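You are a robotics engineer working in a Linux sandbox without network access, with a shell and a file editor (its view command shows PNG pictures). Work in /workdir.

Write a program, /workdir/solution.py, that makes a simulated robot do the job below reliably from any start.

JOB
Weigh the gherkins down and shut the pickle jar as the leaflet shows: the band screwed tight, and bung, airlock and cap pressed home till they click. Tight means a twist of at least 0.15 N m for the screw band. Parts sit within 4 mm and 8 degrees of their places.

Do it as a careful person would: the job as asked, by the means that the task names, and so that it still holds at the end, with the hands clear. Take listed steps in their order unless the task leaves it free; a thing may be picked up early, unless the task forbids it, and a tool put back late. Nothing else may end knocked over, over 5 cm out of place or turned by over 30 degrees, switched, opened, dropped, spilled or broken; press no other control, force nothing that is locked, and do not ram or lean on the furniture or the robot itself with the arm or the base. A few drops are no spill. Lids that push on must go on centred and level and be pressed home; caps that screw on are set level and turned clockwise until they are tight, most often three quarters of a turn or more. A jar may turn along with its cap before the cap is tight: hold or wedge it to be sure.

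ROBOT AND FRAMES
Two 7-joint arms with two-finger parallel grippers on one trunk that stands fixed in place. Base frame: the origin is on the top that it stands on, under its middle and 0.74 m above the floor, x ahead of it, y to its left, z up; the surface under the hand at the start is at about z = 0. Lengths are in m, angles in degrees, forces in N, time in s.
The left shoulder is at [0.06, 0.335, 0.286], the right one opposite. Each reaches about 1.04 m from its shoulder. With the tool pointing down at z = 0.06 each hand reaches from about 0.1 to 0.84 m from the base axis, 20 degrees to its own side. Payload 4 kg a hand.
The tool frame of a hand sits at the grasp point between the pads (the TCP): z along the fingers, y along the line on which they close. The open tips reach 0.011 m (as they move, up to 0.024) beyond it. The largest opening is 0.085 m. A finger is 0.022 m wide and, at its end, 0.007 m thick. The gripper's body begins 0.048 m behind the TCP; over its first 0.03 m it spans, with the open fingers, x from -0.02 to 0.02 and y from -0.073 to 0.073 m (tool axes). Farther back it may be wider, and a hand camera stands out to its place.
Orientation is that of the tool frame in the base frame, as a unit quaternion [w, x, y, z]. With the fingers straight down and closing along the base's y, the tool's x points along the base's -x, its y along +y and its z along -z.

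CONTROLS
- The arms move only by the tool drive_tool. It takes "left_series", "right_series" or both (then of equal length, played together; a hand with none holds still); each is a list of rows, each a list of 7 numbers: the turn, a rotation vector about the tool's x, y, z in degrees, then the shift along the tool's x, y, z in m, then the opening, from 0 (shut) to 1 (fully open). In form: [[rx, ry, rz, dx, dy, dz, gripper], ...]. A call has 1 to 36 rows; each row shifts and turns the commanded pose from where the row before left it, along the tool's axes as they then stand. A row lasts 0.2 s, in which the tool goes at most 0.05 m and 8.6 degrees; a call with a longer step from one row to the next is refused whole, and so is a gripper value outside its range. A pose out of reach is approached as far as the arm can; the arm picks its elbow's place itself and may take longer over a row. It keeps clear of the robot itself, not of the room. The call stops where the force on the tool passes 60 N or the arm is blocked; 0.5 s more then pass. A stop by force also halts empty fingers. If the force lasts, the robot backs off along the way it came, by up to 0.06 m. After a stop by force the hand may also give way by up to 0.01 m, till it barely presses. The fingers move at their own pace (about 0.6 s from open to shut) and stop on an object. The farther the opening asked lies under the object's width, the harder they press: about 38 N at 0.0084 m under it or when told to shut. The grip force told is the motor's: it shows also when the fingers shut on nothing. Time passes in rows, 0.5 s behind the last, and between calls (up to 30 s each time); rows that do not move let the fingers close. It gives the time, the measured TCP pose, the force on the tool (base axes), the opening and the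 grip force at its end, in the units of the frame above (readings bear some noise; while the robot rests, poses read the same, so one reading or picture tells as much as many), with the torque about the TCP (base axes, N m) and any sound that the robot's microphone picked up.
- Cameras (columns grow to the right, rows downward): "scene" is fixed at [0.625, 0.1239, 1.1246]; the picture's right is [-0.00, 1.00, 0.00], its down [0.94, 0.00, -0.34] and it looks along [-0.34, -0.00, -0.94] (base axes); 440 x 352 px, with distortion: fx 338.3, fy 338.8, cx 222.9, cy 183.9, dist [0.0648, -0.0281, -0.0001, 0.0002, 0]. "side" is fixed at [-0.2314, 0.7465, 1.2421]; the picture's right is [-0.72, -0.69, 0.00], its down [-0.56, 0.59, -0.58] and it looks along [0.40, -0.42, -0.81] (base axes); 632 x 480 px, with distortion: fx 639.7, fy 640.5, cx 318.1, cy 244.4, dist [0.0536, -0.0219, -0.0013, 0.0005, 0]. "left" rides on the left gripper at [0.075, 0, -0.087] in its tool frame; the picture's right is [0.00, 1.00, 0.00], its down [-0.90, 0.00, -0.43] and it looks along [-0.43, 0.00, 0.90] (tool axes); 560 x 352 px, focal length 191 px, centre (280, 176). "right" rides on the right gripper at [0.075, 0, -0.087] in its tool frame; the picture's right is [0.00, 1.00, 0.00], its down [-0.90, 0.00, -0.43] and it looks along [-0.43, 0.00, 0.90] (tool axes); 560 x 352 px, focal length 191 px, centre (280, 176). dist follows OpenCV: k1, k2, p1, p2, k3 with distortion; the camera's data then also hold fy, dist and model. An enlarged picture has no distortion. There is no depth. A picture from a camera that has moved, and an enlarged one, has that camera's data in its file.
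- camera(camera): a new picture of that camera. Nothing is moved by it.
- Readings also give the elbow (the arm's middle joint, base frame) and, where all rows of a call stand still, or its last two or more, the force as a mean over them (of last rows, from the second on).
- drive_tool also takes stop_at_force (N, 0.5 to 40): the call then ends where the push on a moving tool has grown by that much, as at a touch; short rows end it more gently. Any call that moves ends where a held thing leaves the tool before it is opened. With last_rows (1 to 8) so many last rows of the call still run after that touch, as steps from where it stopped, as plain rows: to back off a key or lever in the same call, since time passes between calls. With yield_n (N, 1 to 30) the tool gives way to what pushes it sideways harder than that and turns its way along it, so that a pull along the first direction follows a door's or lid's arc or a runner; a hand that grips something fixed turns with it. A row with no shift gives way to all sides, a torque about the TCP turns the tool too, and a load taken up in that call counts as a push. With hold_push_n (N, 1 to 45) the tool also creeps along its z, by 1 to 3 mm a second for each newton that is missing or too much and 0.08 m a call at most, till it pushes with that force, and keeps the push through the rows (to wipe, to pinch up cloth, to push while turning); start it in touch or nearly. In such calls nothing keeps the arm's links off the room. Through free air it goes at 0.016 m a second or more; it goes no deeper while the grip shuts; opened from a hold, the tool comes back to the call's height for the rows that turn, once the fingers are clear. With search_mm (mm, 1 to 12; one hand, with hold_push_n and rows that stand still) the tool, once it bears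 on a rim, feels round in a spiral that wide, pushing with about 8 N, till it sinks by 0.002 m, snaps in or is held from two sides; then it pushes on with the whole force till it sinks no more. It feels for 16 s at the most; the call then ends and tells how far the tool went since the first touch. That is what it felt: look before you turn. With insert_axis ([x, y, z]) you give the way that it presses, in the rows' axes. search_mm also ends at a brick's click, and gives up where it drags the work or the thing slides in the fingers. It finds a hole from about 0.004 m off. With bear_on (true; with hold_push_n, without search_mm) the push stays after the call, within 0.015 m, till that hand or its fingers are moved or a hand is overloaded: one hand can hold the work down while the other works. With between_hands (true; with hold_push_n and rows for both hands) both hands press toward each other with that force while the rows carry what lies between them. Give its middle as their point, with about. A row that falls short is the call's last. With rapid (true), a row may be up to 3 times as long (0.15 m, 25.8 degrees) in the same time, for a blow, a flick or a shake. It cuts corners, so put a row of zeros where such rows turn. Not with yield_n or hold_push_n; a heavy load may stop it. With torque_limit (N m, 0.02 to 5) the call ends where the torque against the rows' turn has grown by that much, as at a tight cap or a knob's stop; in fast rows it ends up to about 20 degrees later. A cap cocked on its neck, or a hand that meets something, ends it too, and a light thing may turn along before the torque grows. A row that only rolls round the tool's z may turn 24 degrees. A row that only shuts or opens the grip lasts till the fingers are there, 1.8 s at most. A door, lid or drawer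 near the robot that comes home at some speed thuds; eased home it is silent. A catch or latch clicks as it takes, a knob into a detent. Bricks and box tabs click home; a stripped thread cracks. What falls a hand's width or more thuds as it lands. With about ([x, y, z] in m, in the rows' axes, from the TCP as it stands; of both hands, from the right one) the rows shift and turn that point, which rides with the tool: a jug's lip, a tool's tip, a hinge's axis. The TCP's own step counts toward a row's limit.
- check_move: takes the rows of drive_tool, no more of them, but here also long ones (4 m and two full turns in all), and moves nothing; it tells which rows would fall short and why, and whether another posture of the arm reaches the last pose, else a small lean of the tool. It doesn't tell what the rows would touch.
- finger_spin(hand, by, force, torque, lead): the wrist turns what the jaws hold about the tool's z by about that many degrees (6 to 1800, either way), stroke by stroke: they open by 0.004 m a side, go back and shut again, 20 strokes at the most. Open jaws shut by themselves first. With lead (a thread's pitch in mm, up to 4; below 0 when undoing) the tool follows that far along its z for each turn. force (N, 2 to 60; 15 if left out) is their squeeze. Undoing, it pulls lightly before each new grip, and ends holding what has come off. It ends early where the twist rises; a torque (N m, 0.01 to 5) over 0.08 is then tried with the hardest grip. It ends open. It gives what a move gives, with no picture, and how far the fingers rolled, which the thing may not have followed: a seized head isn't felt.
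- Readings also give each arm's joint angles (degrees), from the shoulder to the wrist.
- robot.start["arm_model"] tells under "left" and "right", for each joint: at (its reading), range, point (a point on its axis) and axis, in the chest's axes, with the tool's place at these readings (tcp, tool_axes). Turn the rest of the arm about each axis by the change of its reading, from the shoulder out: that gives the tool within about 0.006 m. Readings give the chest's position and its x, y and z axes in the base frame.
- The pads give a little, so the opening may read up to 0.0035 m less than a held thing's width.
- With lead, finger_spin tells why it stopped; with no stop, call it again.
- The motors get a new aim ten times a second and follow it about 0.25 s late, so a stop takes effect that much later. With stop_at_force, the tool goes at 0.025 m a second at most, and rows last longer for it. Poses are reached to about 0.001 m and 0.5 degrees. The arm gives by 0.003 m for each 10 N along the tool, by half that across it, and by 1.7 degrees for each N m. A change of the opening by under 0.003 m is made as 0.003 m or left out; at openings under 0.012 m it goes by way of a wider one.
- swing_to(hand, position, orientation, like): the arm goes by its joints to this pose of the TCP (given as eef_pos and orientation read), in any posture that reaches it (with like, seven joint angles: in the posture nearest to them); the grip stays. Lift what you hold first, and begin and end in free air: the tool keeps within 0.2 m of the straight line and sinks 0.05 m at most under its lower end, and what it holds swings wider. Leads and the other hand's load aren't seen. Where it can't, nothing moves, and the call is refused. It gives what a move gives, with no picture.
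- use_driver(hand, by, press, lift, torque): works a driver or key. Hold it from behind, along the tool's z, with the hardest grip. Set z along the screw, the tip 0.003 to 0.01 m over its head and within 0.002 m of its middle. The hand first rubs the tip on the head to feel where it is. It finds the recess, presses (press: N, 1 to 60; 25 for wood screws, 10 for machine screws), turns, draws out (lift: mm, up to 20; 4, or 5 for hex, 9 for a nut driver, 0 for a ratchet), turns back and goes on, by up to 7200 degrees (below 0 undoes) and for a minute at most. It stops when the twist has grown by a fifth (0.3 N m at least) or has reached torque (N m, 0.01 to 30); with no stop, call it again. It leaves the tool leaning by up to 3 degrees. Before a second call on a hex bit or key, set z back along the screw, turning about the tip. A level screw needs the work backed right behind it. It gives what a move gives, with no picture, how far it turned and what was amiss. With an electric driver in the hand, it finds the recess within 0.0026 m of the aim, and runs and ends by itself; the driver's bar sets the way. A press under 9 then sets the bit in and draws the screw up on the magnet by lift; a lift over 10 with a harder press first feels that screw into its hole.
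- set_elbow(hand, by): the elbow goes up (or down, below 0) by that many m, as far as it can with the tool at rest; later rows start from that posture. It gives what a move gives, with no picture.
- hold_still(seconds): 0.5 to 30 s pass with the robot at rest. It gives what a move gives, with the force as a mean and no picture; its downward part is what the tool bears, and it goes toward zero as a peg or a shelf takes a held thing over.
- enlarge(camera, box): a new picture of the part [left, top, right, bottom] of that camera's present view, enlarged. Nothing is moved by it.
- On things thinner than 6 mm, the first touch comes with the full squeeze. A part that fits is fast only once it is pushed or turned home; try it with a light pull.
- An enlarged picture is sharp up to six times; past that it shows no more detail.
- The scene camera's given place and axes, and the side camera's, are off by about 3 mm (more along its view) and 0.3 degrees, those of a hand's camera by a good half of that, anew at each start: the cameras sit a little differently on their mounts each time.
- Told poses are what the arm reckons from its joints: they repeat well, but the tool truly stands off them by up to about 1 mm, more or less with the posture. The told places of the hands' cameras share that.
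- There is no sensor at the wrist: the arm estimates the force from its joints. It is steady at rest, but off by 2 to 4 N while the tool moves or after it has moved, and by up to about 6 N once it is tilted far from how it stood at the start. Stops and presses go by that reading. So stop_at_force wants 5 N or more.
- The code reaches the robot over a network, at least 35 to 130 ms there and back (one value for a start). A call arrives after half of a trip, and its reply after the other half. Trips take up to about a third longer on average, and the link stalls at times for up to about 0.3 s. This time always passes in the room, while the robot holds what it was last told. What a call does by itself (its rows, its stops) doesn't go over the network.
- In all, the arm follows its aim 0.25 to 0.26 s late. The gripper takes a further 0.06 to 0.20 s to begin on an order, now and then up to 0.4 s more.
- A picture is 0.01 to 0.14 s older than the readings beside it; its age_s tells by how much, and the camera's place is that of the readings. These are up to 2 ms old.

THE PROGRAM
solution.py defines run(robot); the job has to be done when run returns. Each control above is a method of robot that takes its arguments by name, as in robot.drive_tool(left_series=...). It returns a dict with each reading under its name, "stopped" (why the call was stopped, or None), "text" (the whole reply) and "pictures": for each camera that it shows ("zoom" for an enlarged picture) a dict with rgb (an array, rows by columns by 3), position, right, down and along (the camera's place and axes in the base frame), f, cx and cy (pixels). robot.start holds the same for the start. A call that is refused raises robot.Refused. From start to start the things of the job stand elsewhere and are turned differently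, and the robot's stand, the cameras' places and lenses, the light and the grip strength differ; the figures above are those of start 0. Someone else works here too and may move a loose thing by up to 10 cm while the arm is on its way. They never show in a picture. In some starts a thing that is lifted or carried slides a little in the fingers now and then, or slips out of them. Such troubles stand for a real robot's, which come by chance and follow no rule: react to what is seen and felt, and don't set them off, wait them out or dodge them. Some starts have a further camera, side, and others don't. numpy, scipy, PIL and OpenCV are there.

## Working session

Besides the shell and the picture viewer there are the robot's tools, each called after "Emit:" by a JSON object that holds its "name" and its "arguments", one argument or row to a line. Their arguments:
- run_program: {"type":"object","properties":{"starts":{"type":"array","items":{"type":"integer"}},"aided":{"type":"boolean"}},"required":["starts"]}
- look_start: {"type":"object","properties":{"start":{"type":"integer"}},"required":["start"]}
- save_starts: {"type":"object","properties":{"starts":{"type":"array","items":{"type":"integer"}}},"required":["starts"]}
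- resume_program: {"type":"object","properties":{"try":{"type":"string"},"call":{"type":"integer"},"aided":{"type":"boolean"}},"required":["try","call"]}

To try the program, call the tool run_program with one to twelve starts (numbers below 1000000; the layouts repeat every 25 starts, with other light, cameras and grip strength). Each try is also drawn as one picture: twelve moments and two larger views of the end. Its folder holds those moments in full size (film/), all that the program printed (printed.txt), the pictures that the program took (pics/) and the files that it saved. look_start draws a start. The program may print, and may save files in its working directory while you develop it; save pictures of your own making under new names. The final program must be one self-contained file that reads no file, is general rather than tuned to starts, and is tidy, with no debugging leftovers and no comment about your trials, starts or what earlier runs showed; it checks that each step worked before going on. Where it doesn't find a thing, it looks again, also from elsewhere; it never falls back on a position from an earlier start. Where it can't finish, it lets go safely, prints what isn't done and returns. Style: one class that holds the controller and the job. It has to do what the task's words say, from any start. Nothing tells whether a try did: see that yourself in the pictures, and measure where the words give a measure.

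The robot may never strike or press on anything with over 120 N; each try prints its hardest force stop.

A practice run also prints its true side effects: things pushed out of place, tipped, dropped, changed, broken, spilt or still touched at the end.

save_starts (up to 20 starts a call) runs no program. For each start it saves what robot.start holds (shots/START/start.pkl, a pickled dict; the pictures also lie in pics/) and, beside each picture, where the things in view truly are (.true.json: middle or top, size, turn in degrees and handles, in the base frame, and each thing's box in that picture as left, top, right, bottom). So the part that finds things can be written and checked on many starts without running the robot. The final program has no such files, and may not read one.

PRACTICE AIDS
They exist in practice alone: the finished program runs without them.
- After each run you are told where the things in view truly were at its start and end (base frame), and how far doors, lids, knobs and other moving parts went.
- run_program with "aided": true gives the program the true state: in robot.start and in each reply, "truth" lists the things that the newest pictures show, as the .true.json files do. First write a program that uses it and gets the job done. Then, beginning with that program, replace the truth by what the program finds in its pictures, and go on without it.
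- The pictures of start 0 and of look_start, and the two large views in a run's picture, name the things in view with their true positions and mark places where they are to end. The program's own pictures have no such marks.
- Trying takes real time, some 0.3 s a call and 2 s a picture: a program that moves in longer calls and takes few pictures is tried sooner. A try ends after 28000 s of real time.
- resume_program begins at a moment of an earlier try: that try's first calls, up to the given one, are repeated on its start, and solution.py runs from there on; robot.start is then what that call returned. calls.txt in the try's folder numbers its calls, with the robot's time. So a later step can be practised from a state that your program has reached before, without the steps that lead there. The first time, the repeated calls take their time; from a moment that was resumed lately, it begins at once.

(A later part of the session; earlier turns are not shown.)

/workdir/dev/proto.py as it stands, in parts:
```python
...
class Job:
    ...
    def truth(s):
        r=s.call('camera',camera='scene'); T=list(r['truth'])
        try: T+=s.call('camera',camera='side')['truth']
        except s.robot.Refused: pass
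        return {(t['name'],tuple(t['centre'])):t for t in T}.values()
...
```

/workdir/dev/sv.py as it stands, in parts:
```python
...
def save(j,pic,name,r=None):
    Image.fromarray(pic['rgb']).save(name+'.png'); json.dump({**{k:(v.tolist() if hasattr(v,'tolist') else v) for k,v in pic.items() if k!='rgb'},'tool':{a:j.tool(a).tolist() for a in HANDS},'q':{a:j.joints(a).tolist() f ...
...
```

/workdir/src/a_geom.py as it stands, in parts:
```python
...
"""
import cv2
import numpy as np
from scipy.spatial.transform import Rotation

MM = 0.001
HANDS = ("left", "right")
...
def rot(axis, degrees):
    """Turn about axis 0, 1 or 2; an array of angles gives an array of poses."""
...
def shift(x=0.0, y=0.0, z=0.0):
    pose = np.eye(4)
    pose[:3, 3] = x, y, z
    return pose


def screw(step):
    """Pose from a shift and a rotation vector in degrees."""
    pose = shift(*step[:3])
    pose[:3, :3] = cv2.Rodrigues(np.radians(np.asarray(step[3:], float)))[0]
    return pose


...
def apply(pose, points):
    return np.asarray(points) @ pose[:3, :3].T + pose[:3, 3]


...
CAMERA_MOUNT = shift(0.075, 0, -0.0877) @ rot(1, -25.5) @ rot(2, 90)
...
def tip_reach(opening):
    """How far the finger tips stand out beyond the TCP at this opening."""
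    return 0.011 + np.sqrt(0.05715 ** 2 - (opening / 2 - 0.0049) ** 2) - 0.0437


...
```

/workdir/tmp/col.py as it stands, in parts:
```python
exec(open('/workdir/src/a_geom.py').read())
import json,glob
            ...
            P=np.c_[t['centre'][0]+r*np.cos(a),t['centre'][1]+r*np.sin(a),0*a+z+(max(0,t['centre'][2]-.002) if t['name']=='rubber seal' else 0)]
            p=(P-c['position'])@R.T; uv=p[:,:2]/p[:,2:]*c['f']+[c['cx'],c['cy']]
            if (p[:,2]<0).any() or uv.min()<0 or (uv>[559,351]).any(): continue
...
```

```bash
cd /workdir; python - <<'E'
s=open('src/a_geom.py').read()
s=s.replace('''import cv2
import numpy as np
from scipy.spatial.transform import Rotation
''','''from types import SimpleNamespace

import cv2
import numpy as np
from scipy.spatial import cKDTree
from scipy.spatial.transform import Rotation
''')
open('src/a_geom.py','w').write(s)
E
cp src/b_parts.py dev/b_old.py
cat > src/b_mesh.py <<'E'


# ---------------------------------------------------------------- shapes
# A skin is a stack of rings of points, given in millimetres, from below upward.

def bevelled(outline, bevel):
    """An open outline with its left-hand corners cut off."""
    outline = np.array(outline, float)
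    points = [outline[0]]
    for before, corner, after in zip(outline, outline[1:], outline[2:]):
        a, b = (side / np.linalg.norm(side) for side in (corner - before, after - corner))
        sharp = bevel and a[0] * b[1] - a[1] * b[0] > 0.9
        points += [corner - bevel * a, corner + bevel * b] if sharp else [corner]
    return points + [outline[-1]]


def lathe(profile, bevel=0.0):
    """Skin swept by a profile of (radius, height) points."""
    angle = np.arange(48) * np.pi / 24
    return MM * np.array([np.c_[r * np.cos(angle), r * np.sin(angle), np.full(48, z)]
                          for r, z in bevelled(profile, bevel)])


def prism(outline, bottom, top, bevel=0.0):
    """Upright skin over a convex outline that runs anticlockwise."""
    outline = np.array(outline, float)
    side = np.roll(outline, -1, 0) - outline
    normal = side[:, ::-1] * [1, -1] / np.linalg.norm(side, axis=1, keepdims=True)
    previous = np.roll(normal, 1, 0)
    inner = outline - bevel * (normal + previous) / (1 + (normal * previous).sum(1, keepdims=True))
    middle = np.broadcast_to(outline.mean(0), outline.shape)
    flanks = [(outline, bottom + bevel), (outline, top - bevel)] if bevel else []
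    rings = [(middle, bottom), (inner, bottom), *flanks, (inner, top), (middle, top)]
    return MM * np.array([np.c_[ring, np.full(len(ring), z)] for ring, z in rings])


def block(x0, x1, y0, y1, bottom, top, bevel=0.0):
    corners = [(x0, 0.5 * (y0 + y1)), (x0, y0), (x1, y0), (x1, y1), (x0, y1), (x0, 0.5 * (y0 + y1))]
    return prism(bevelled(corners, bevel * 0.99)[1:-1], bottom, top, bevel)


def segment(radius, cut):
    angle = np.linspace(-1, 1, 21) * np.arccos(cut / radius)
    return radius * np.c_[np.cos(angle), np.sin(angle)]


def mesh(*skins, glass=False):
    """Corners, faces and edges of skins; every edge knows the two faces that meet in it."""
    faces, edges, corner_count, face_count = [], [], 0, 0
    for skin in skins:
        rings, sides = skin.shape[:2]
        here = corner_count + np.arange(rings * sides).reshape(rings, sides)
        beside = np.roll(here, -1, 1)
        face = face_count + np.arange((rings - 1) * sides).reshape(rings - 1, sides)
        faces.append(np.stack([here[:-1], beside[:-1], beside[1:], here[1:]], -1).reshape(-1, 4))
        edges.append(np.stack([here[1:-1], beside[1:-1], face[:-1], face[1:]], -1).reshape(-1, 4))
        edges.append(np.stack([here[:-1], here[1:], face, np.roll(face, 1, 1)], -1).reshape(-1, 4))
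        corner_count += here.size
        face_count += face.size
    corners = np.concatenate([skin.reshape(-1, 3) for skin in skins])
    faces, edges = np.concatenate(faces), np.concatenate(edges)
    quads = corners[faces]
    normals = np.cross(quads[:, 2] - quads[:, 0], quads[:, 3] - quads[:, 1])
    normals /= np.linalg.norm(normals, axis=1, keepdims=True) + 1e-15
    crease = (normals[edges[:, 2]] * normals[edges[:, 3]]).sum(1) < 0.85
    return SimpleNamespace(corners=corners, quads=quads, normals=normals, edges=edges, crease=crease, glass=glass)


def cloud(shape, spacing=0.007):
    """Points spread over the surface of a shape."""
    points = []
    for a, b, c, d in shape.quads:
        u, v = (np.linspace(0, 1, int(length / spacing) + 2)
                for length in (max(np.linalg.norm(b - a), np.linalg.norm(c - d)), np.linalg.norm(d - a)))
        u, v = u[:, None, None], v[:, None]
        points.append(((a + u * (b - a)) * (1 - v) + (d + u * (c - d)) * v).reshape(-1, 3))
    points = np.concatenate(points)
    return points[np.unique(np.round(points / spacing), axis=0, return_index=True)[1]]
E
cat > src/d_vision.py <<'E'


# ---------------------------------------------------------------- seeing
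# A model is a list of (shape, pose). Screens are a model of what hides it.

def make_view(picture, correction):
    """A picture with its camera, a smoothed grey scale for each colour and its log colour ratios."""
    pose = shift(*picture["position"])
    pose[:3, :3] = np.array([picture["right"], picture["down"], picture["along"]]).T
    rgb = np.asarray(picture["rgb"], np.float32)
    smooth = cv2.GaussianBlur(rgb, (0, 0), 1.0) + 8
    red, green, blue = np.moveaxis(smooth, -1, 0)
    bright = smooth.max(2)
    return SimpleNamespace(
        pose=pose @ correction, size=rgb.shape[1::-1], screens=[],
        lens=np.array([[picture["f"], 0, picture["cx"] - 0.5], [0, picture["f"], picture["cy"] - 0.5], [0, 0, 1]]),
        tone=cv2.GaussianBlur(16 * np.sqrt(rgb), (0, 0), 0.9),
        colour=np.log(np.dstack([red / green, blue / green, bright / np.median(bright)])))


def project(view, points):
    seen = apply(np.linalg.inv(view.pose), points) @ view.lens.T
    return seen[..., :2] / np.maximum(seen[..., 2:], 0.01)


def in_frame(view, pixels, border=2):
    return ((pixels > border) & (pixels < np.array(view.size) - 1 - border)).all(-1)


def paint(size, polygons):
    mask = np.zeros(size[::-1], np.float32)
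    for polygon in np.round(16 * np.clip(polygons, -5000, 5000)).astype(np.int32):
        cv2.fillConvexPoly(mask, polygon, 1.0, shift=4)
    return mask


def cover(view, model):
    """Mask of the pixels that a model takes up."""
    quads = np.concatenate([apply(pose, shape.quads) for shape, pose in model] + [np.zeros((0, 4, 3))])
    ahead = (apply(np.linalg.inv(view.pose), quads)[..., 2] > 0.01).all(1)
    return paint(view.size, project(view, quads[ahead]))


def likeness(view, kind):
    """How well each pixel fits a thing's colour, from 0 to 1."""
    *typical, hue_spread, light_spread = COLOURS[kind]
    off = (view.colour - typical) / [hue_spread, hue_spread, light_spread]
    return np.exp(-0.5 * (off ** 2).sum(2)).astype(np.float32)


def hidden(eye, points, model):
    """Which points lie behind the opaque shapes of a model."""
    rays = points - eye
    behind = np.zeros(len(points), bool)
    for shape, pose in model:
        if shape.glass:
            continue
        quads, normals = apply(pose, shape.quads) - eye, shape.normals @ pose[:3, :3].T
        height = (quads[:, 0] * normals).sum(1)
        quads, normals, height = quads[height < 0], normals[height < 0], height[height < 0]
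        crossing = height / np.minimum(rays @ normals.T, -1e-12)
        hit = crossing < 1 - 0.6 * MM / np.linalg.norm(rays, axis=1, keepdims=True)
        for i in range(4):
            hit &= rays @ np.cross(quads[:, i - 1], quads[:, i]).T <= 1e-15
        behind |= hit.any(1)
    return behind


def visible_edges(view, model, screens):
    """Points on the edges that the camera sees, their normals in the picture, and weights."""
    eye = view.pose[:3, 3]
    ends, weights = [], []
    for shape, pose in model:
        facing = ((apply(np.linalg.inv(pose), eye) - shape.quads[:, 0]) * shape.normals).sum(1) > 0
        first, second = facing[shape.edges[:, 2]], facing[shape.edges[:, 3]]
        chosen = (first != second) | (shape.crease & (first | shape.glass))
        ends.append(apply(pose, shape.corners[shape.edges[chosen, :2]]))
        weights.append(np.where(first != second, 1.0, 0.4)[chosen])
    ends, weights = np.concatenate(ends), np.concatenate(weights)
    along = np.diff(project(view, ends), axis=1)[:, 0]
    length = np.clip(np.linalg.norm(along, axis=1), 1e-6, 600)
    total = np.cumsum(length)
    marks = np.arange(1.0, total[-1], max(4.0, total[-1] / 1600))
    edge = np.searchsorted(total, marks)
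    points = ends[edge, 1] + ((total[edge] - marks) / length[edge])[:, None] * (ends[edge, 0] - ends[edge, 1])
    normals = along[edge, ::-1] * [1, -1] / np.linalg.norm(along[edge], axis=1, keepdims=True)
    pixels, weights = project(view, points), weights[edge]
    keep = in_frame(view, pixels)
    keep[keep] = ~hidden(eye, points[keep], model + screens)
    outline = keep & (weights == 1)
    if outline.any():
        keep &= outline | (cKDTree(pixels[outline]).query(pixels)[0] > 4)
    return points[keep], normals[keep], weights[keep]


def edge_profiles(view, pixels, normals, reach):
    """Edge strength across each normal, pixel by pixel, less what speaks for an edge of another direction."""
    steps = np.arange(-reach - 1, reach + 2)[:, None] * normals[:, None]
    sideways = normals[:, None, ::-1] * [1.5, -1.5]
    rows = [cv2.remap(view.tone, (pixels[:, None] + steps + side * sideways).astype(np.float32), None,
                      cv2.INTER_LINEAR, borderMode=cv2.BORDER_REPLICATE) for side in (-1, 0, 1)]
    middle = sum(rows) / 3
    across = np.linalg.norm(middle[:, 2:] - middle[:, :-2], axis=2) / 2
    aslant = np.linalg.norm(rows[2] - rows[0], axis=2)[:, 1:-1] / 3
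    return across, np.maximum(across - 1.5 * aslant, 0) / (across + 3)


def nearest_edges(strength, clarity, width):
    """For each profile, the offset of the best edge near its middle, and how clear that edge is."""
    offsets = np.arange(strength.shape[1]) - strength.shape[1] // 2
    peak = (strength >= np.roll(strength, 1, 1)) & (strength > np.roll(strength, -1, 1))
    peak[:, [0, -1]] = False
    merit = peak * clarity * strength ** 0.25 * np.exp(-0.5 * (offsets / width) ** 2)
    row, best = np.arange(len(merit)), np.clip(merit.argmax(1), 1, len(offsets) - 2)
    before, top, after = (strength[row, best + i] for i in (-1, 0, 1))
    fine = np.clip(0.5 * (before - after) / np.minimum(before - 2 * top + after, -1e-6), -0.5, 0.5)
    return offsets[best] + fine, (peak * clarity)[row, best]


def fit(view, model, frame, doubt, screens=()):
    """The motion that lays a model's edges on those of a picture, and the share of them found.

    doubt gives how far the model may be off, along and about the axes of frame. A random search
    that narrows step by step finds the right edges, and least squares then settle on them.
    """
    doubt = np.array(doubt, float) * ([MM] * 3 + [1] * 3)
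    screens = view.screens + list(screens)
    random = np.random.default_rng(0)
    state, support = np.zeros(6), 0.0

    def motion(value):
        return frame @ screw(value * doubt) @ np.linalg.inv(frame)

    for spread in (1.0, 0.4, 0.0, 0.0):
        moved = motion(state)
        points, normals, weights = visible_edges(view, [(shape, moved @ pose) for shape, pose in model], screens)
        if len(points) < 20:
            return moved, 0.0
        pixels, resting = project(view, points), apply(np.linalg.inv(moved), points)
        slope = np.stack([((project(view, apply(motion(state + 0.01 * unit), resting)) - pixels) * normals).sum(1)
                          for unit in np.eye(6)], 1) / 0.01
        typical = spread * np.sqrt((slope ** 2).sum(1).mean())
        reach = int(np.clip(4 * typical, 5, 120))
        strength, clarity = edge_profiles(view, pixels, normals, reach)
        step = np.zeros(6)
        if spread:
            scatter = spread * np.eye(6)
            for blur in np.geomspace(max(typical / 5, 1), 1, 7):
                soft = cv2.GaussianBlur(clarity, (2 * int(3 * blur) + 1, 1), blur) * np.sqrt(blur)
                tries = step + random.normal(size=(600, 6)) @ scatter.T
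                landing = np.clip(np.round(tries @ slope.T).astype(int) + reach, 0, 2 * reach)
                score = soft[np.arange(len(points)), landing] @ weights / weights.sum()
                best = tries[np.argsort(0.004 * ((state + tries) ** 2).sum(1) - score)[:30]]
                step = best[:8].mean(0)
                scatter = np.linalg.cholesky(1.5 * np.cov(best.T) + 1e-5 * np.eye(6))
        else:
            offset, clear = nearest_edges(strength, clarity, 2.0)
            for _ in range(8):
                miss = offset - slope @ step
                trust = 0.2 * weights * clear / (1 + (miss / 0.8) ** 2)
                step += np.linalg.solve(slope.T @ (trust[:, None] * slope) + np.eye(6),
                                        slope.T @ (trust * miss) - state - step)
            support = ((clear > 0.15) & (np.abs(offset - slope @ step) < 1.5)) @ weights / weights.sum()
        state = state + step
    return motion(state), support


def direction_field(image):
    """Edges as unit vectors at twice their angle, so that both signs of an edge count alike."""
    dx, dy = (cv2.Sobel(image, cv2.CV_32F, *order, scale=0.125).reshape(*image.shape[:2], -1)
              for order in ((1, 0), (0, 1)))
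    return np.dstack([(dx * dx - dy * dy).sum(2), (2 * dx * dy).sum(2)]), (dx * dx + dy * dy).sum(2)


def from_above(views, kind, corner, size, pitch, height):
    """Edge directions and colour likeness of a level plane, averaged over the views that see it."""
    total = np.zeros((size[1], size[0], 4), np.float32)
    plane = np.array([[pitch, 0, corner[0]], [0, pitch, corner[1]], [0, 0, height], [0, 0, 1]])
    for view in views:
        mapping = view.lens @ np.linalg.inv(view.pose)[:3] @ plane
        layers = (view.tone, likeness(view, kind), 1 - cover(view, view.screens))
        tone, like, seen = (cv2.warpPerspective(layer, mapping, size, flags=cv2.INTER_LINEAR | cv2.WARP_INVERSE_MAP)
                            for layer in layers)
        depth = mapping[2, 0] * np.arange(size[0]) + mapping[2, 1] * np.arange(size[1])[:, None] + mapping[2, 2]
        seen = cv2.erode(seen, np.ones((5, 5))) * (depth > 0.02)
        field, power = direction_field(cv2.GaussianBlur(tone, (0, 0), 1.0))
        total += np.dstack([field / (power + 4)[..., None], like, np.ones_like(like)]) * seen[..., None]
    total = total[..., :3] / np.maximum(total[..., 3:], 1)
    return np.ascontiguousarray(total[..., :2]), np.ascontiguousarray(total[..., 2])


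def spot(views, kind, rest, middle, half, pitch, floor=0.0):
    """Likely places of a thing that rests in one way, best first, as (score, pose).

    The pictures are laid flat on the level of its outline, and outline and colour are matched there.
    """
    pose, level, period = rest
    size = tuple(int(2 * extent / pitch) for extent in half)
    corner = np.array(middle[:2]) - half
    field, like = from_above(views, kind, corner, size, pitch, floor + level)
    quads = apply(pose, OUTLINES.get(kind, SHAPES[kind]).quads)
    radius = int(np.linalg.norm(quads[..., :2], axis=2).max() / pitch) + 6
    best, turn = np.zeros(size[::-1], np.float32), np.zeros(size[::-1])
    for yaw in np.arange(0, period, min(np.degrees(4 / radius) + 1, 10)) if period else [0]:
        stamp = paint((2 * radius + 1,) * 2, apply(rot(2, yaw), quads)[..., :2] / pitch + radius)
        edges, power = direction_field(cv2.GaussianBlur(stamp, (0, 0), 1.2))
        line_score = sum(cv2.filter2D(field[..., i], -1, edges[..., i] / power.sum(), borderType=cv2.BORDER_CONSTANT)
                         for i in (0, 1))
        fill_score = cv2.filter2D(like, -1, stamp / stamp.sum(), borderType=cv2.BORDER_CONSTANT)
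        score = np.maximum(line_score, 0) * np.sqrt(np.maximum(fill_score, 0))
        turn[score > best] = yaw
        best = np.maximum(best, score)
    found = []
    for _ in range(4):
        row, column = np.unravel_index(best.argmax(), best.shape)
        place = shift(*(corner + pitch * np.array([column, row])), floor)
        found.append((float(best[row, column]), place @ rot(2, turn[row, column]) @ pose))
        cv2.circle(best, (int(column), int(row)), int(0.7 * radius), 0, -1)
    return found
E
cat > src/c_parts.py <<'E'


# ---------------------------------------------------------------- the things
# Every part has its origin under its middle, as it stands when it is fitted;
# a weight has it on the axis of the jar.

SHAPES = {
    "jar": mesh(lathe([(61, 158), (61, 172), (52, 172), (52, 175), (48.7, 175), (48.7, 158)]),
                lathe([(0, 125.9), (47.5, 125.9), (47.5, 126), (0, 126)]), glass=True),
    "grid": mesh(lathe([(0, 0), (47, 0), (47, 4), (7, 4), (7, 36), (0, 36)], 0.7)),
    "weight": mesh(prism(segment(45, 8), 0, 16, 1.0), block(19, 29, -16, 16, 15, 32, 1.0)),
    "seal": mesh(lathe([(56, 0), (61, 0), (61, 4.5), (52.5, 4.5), (52.5, 0), (56, 0)], 0.5)),
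    "lid": mesh(lathe([(8.3, 5), (8.3, 0), (47, 0), (47, 9), (61, 9), (61, 13), (17, 13), (17, 25), (8.3, 25),
                       (8.3, 5)], 0.8)),
    "band": mesh(lathe([(62, 10), (62, 0), (66, 0), (66, 26), (52, 26), (52, 23), (62, 23), (62, 10)], 0.7),
                 block(50, 74, -6, 6, 26, 46, 1.0), block(-74, -50, -6, 6, 26, 46, 1.0)),
    "bung": mesh(lathe([(4.5, 10), (4.5, 0), (6.8, 0), (8, 4), (8, 12), (14, 12), (14, 22), (4.5, 22), (4.5, 10)], 0.7)),
    "cup": mesh(lathe([(0, 0), (4.3, 0), (4.3, 16), (18, 16), (18, 50), (20.5, 50), (20.5, 52), (18, 52), (18, 62),
                       (15.5, 62), (15.5, 19), (0, 19)]), glass=True),
    "float": mesh(lathe([(0, 0), (10.5, 0), (10.5, 30), (6, 30), (6, 44), (0, 44)], 0.7)),
    "cap": mesh(lathe([(0, 20), (18.5, 20), (18.5, 0), (21, 0), (21, 23), (0, 23)], 0.7)),
    "cross": mesh(block(-70, 70, -7, 7, 0, 12), block(-7, 7, -70, 70, 0, 12)),
    "rack": mesh(block(-60, 60, -28, 28, 0, 20)),
    "leaflet": mesh(apply(shift(y=-0.096) @ rot(0, 63), block(-210, 210, 0, 297, -1, 0))),
}
OUTLINES = {"jar": mesh(lathe([(0, 125), (47.5, 125), (47.5, 126), (0, 126)])),
            "leaflet": mesh(block(-210, 210, -96, -60, 0, 1))}

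# Log of red over green, of blue over green and of brightness over the picture's; spread of the first two, of the last.
COLOURS = {
    "jar": (0.0, -0.6, -0.05, 0.22, 0.6), "grid": (0.0, -0.04, 0.35, 0.09, 0.3),
    "weight": (0.03, -0.03, -0.25, 0.07, 0.5), "seal": (0.76, -0.6, 0.3, 0.25, 0.7),
    "lid": (0.05, -0.1, 0.35, 0.09, 0.3), "band": (-0.5, -0.47, -0.3, 0.2, 0.8),
    "bung": (0.04, -0.02, -1.0, 0.12, 0.4), "cup": (-0.05, 0.0, 0.1, 0.06, 0.4),
    "float": (0.23, -1.05, 0.1, 0.3, 0.7), "cap": (0.98, -0.15, 0.2, 0.26, 0.7),
    "cross": (0.3, -0.43, 0.1, 0.15, 0.6), "rack": (0.28, -0.42, 0.1, 0.15, 0.6),
    "leaflet": (0.07, -0.12, 0.25, 0.08, 0.4),
}

# The ways in which a thing comes to rest: its pose, the height of its outline and the period of its turn.
UPRIGHT = np.eye(4)
RESTS = {
    "jar": [(UPRIGHT, 0.126, 0)], "grid": [(UPRIGHT, 0.003, 0)], "weight": [(shift(x=-0.024), 0.011, 360)],
    "seal": [(UPRIGHT, 0.003, 0)], "lid": [(UPRIGHT, 0.012, 0)], "band": [(UPRIGHT, 0.024, 180)],
    "bung": [(UPRIGHT, 0.019, 0)], "cup": [(shift(z=0.0182) @ rot(1, 85) @ shift(z=-0.031), 0.018, 360)],
    "float": [(UPRIGHT, 0.022, 0)], "cap": [(UPRIGHT, 0.018, 0)],
    "cross": [(UPRIGHT, 0.01, 90)], "rack": [(UPRIGHT, 0.018, 180)], "leaflet": [(UPRIGHT, 0.0, 360)],
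}


def hand_model(tool, opening):
    """The fingers and the palm, a little too large."""
    tip, half = tip_reach(opening) / MM, opening / MM / 2
    skins = [block(-24, 24, -62, 62, -90, -46)]
    for side in (rot(2, 0), rot(2, 180)):
        skins += [apply(side, skin) for skin in (
            block(-12, 12, half - 0.3, half + 8.5, tip - 39, tip + 1),
            block(-15, 15, half + 4, half + 15, tip - 50, tip - 6),
            block(-21, 21, half * 0.6 + 3, half + 30, -50, tip - 38))]
    return [(mesh(*skins), tool)]
E
cat > dev/off.py <<'E'
for _f in('a_geom','b_mesh','c_parts','d_vision'): exec(open(f'/workdir/src/{_f}.py').read())
import json,glob,time,os
from PIL import Image
np.set_printoptions(precision=2,suppress=True,linewidth=170)
NAMES={'pressing grid':'grid','rubber seal':'seal','jar lid':'lid','screw band':'band','rubber bung':'bung','airlock cup':'cup','airlock float':'float','airlock cap':'cap','seal holder':'cross','airlock holder':'rack','pickle jar':'jar','leaflet':'leaflet','marble weight':'weight'}
def load(f,cal=np.eye(4),hand=None):
    c=json.load(open(f+'.json')); c['rgb']=np.array(Image.open(f+'.png').convert('RGB'))
    v=make_view(c,cal); v.rgb=c['rgb']; v.raw=c
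    if 'tool' in c:
        v.hand=min(HANDS,key=lambda h:np.linalg.norm((np.array(c['tool'][h])@CAMERA_MOUNT)[:3,3]-c['position']))
        v.tool=np.array(c['tool'][v.hand]); v.w=c['w'][v.hand]; v.screens=hand_model(v.tool,v.w)
    return v
def true_pose(t):
    k=NAMES[t['name']]; P=shift(*t['centre'][:2],max(0,t['foot_top_z'][0]))@rot(2,t['yaw'])
    return k,(P@shift(x=-0.0265) if k=='weight' else P)
def draw(v,model,screens=(),scale=2,crop=None,mask=False):
    im=cv2.resize(v.rgb,None,fx=scale,fy=scale,interpolation=cv2.INTER_CUBIC)
    P,n,w=visible_edges(v,model,v.screens+list(screens)); uv=(project(v,P)+0.5)*scale-0.5
    for u,a in zip(uv,w): cv2.circle(im,(int(u[0]*16),int(u[1]*16)),12,(255,0,255) if a==1 else (0,255,255),-1,cv2.LINE_AA,4)
    if mask:
        c,_=cv2.findContours(cv2.resize(cover(v,v.screens),None,fx=scale,fy=scale).astype(np.uint8),cv2.RETR_LIST,1); cv2.drawContours(im,c,-1,(255,255,0))
    if crop and len(uv):
        c=((uv.min(0)+uv.max(0))/2).astype(int); x=int(np.clip(c[0]-crop[0]//2,0,im.shape[1]-crop[0])); y=int(np.clip(c[1]-crop[1]//2,0,im.shape[0]-crop[1])); im=im[y:y+crop[1],x:x+crop[0]]
    return im
def sheet(ims,cols,name='m'):
    h,w=max(i.shape[0] for i in ims),max(i.shape[1] for i in ims); M=np.zeros((h*((len(ims)+cols-1)//cols),w*cols,3),np.uint8)
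    for k,i in enumerate(ims): M[k//cols*h:k//cols*h+i.shape[0],k%cols*w:k%cols*w+i.shape[1]]=i
    Image.fromarray(M).save(f'/workdir/tmp/{name}.png')
E
cat > tmp/t1.py <<'E'
exec(open('/workdir/dev/off.py').read())
import sys
for d in sorted(glob.glob('runs/020_start*')):
    T=[true_pose(t) for t in json.load(open(d+'/truth.json'))]
    V=[load(f[:-5]) for f in sorted(glob.glob(d+'/sv_*.json'))]; t0=time.time(); out=[]
    for k in RESTS:
        F=spot(V,k,RESTS[k][0],(0.5,0),(0.55,0.62),0.004 if k=='leaflet' else 0.002)
        tr=[P for kk,P in T if kk==k]
        if not tr: continue
        mid=SHAPES[k].corners.mean(0) if k in('weight','cup') else np.zeros(3)
        if k=='cup': mid=np.array([0,0,0.031])
        e=[min(np.hypot(*(apply(P,mid)-apply(t,mid))[:2]) for t in tr)*1000 for s,P in F]
        n=2 if k=='weight' else 1
        out.append(f"{k}:"+'/'.join(f"{s:.2f}"+(f"({x:.0f})" if i<n else '') for i,((s,_),x) in enumerate(zip(F[:n+1],e))))
        if k in('jar','leaflet'):
            for v in V: v.screens.append((SHAPES[k] if k=='leaflet' else mesh(lathe([(0,0),(70,0),(70,140),(61,175),(0,175)])),F[0][1]))
    print(d[-6:],round(time.time()-t0),*out)
E
python - <<'E'
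s=open('/workdir/tmp/t1.py').read().replace("for k in RESTS:","for k in ['leaflet']+[k for k in RESTS if k!='leaflet']:"); open('/workdir/tmp/t1.py','w').write(s)
E
python tmp/t1.py
```

```text
start1 11 leaflet:0.42(235)/0.39 jar:0.49(6)/0.12 grid:0.66(4)/0.41 weight:0.64(1)/0.60(5)/0.42 seal:0.71(2)/0.05 lid:0.82(3)/0.19 band:0.60(3)/0.03 bung:0.59(1)/0.22 cup:0.29(224)/0.29 float:0.33(4)/0.12 cap:0.69(1)/0.17 cross:0.52(3)/0.13 rack:0.78(2)/0.14
start2 11 leaflet:0.29(156)/0.26 jar:0.53(4)/0.16 grid:0.86(3)/0.34 weight:0.64(7)/0.60(4)/0.41 seal:0.67(1)/0.04 lid:0.78(1)/0.18 band:0.66(5)/0.05 bung:0.68(4)/0.23 cup:0.28(122)/0.26 float:0.48(3)/0.16 cap:0.79(3)/0.07 cross:0.62(1)/0.16 rack:0.84(4)/0.17
start4 11 leaflet:0.32(250)/0.32 jar:0.66(3)/0.21 grid:0.79(4)/0.38 weight:0.64(4)/0.46(7)/0.43 seal:0.59(4)/0.04 lid:0.81(3)/0.28 band:0.68(5)/0.05 bung:0.56(4)/0.19 cup:0.29(904)/0.24 float:0.39(4)/0.22 cap:0.69(5)/0.14 cross:0.42(4)/0.12 rack:0.83(3)/0.21
start5 10 leaflet:0.32(4)/0.32 jar:0.57(2)/0.18 grid:0.80(2)/0.41 weight:0.62(5)/0.58(2)/0.48 seal:0.76(2)/0.08 lid:0.77(1)/0.18 band:0.66(1)/0.05 bung:0.48(2)/0.23 cup:0.29(501)/0.29 float:0.28(4)/0.18 cap:0.72(3)/0.13 cross:0.76(1)/0.12 rack:0.87(2)/0.19
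start6 10 leaflet:0.31(6)/0.31 jar:0.64(0)/0.23 grid:0.79(1)/0.37 weight:0.62(5)/0.58(6)/0.40 seal:0.72(1)/0.07 lid:0.83(0)/0.21 band:0.65(1)/0.04 bung:0.74(1)/0.23 cup:0.38(4)/0.27 float:0.49(0)/0.19 cap:0.73(1)/0.08 rack:0.86(2)/0.21
start7 10 jar:0.68(2)/0.15 grid:0.83(1)/0.41 weight:0.58(3)/0.55(2)/0.40 seal:0.72(3)/0.04 lid:0.81(1)/0.21 band:0.68(3)/0.03 bung:0.64(2)/0.23 cup:0.32(200)/0.31 float:0.27(8)/0.15 cap:0.56(2)/0.20 cross:0.74(2)/0.13 rack:0.70(3)/0.17
start8 11 leaflet:0.35(173)/0.34 jar:0.50(0)/0.18 grid:0.70(1)/0.34 weight:0.62(1)/0.57(3)/0.34 seal:0.62(3)/0.05 lid:0.78(1)/0.26 band:0.61(1)/0.03 bung:0.68(0)/0.35 cup:0.40(4)/0.25 float:0.41(2)/0.20 cap:0.72(1)/0.14 cross:0.62(1)/0.13 rack:0.85(0)/0.18
start9 11 leaflet:0.32(149)/0.28 jar:0.63(0)/0.19 grid:0.76(1)/0.34 weight:0.61(3)/0.53(4)/0.43 seal:0.67(2)/0.05 lid:0.65(2)/0.31 band:0.63(1)/0.08 bung:0.56(3)/0.38 cup:0.26(5)/0.25 float:0.13(238)/0.11 cap:0.54(2)/0.10 rack:0.67(2)/0.20
```

```bash
cd /workdir; ls; ls src dev tmp | head -100; wc -l src/* dev/*.py
```

```text
dev
pics
runs
shots
solution.py
src
start0
tmp
dev:
b_old.py
base.py
meas.py
off.py
p1.py
p2.py
p3.py
p4.py
p5.py
proto.py
quiet.py
sv.py
t0.py

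src:
a_geom.py
b_mesh.py
b_parts.py
c_parts.py
d_vision.py

tmp:
a1.py
a2.py
a3.py
band.png
bung.png
cap.png
col.py
float.png
grid.png
lid.png
m.png
m1.png
m2.png
mont.py
mr.py
seal.png
t1.py
weight.png
  151 src/a_geom.py
   78 src/b_mesh.py
   58 src/b_parts.py
   60 src/c_parts.py
  219 src/d_vision.py
   58 dev/b_old.py
  113 dev/base.py
   75 dev/meas.py
   28 dev/off.py
   19 dev/p1.py
   22 dev/p2.py
   21 dev/p3.py
   18 dev/p4.py
   25 dev/p5.py
  163 dev/proto.py
    2 dev/quiet.py
   38 dev/sv.py
    1 dev/t0.py
 1149 total
```

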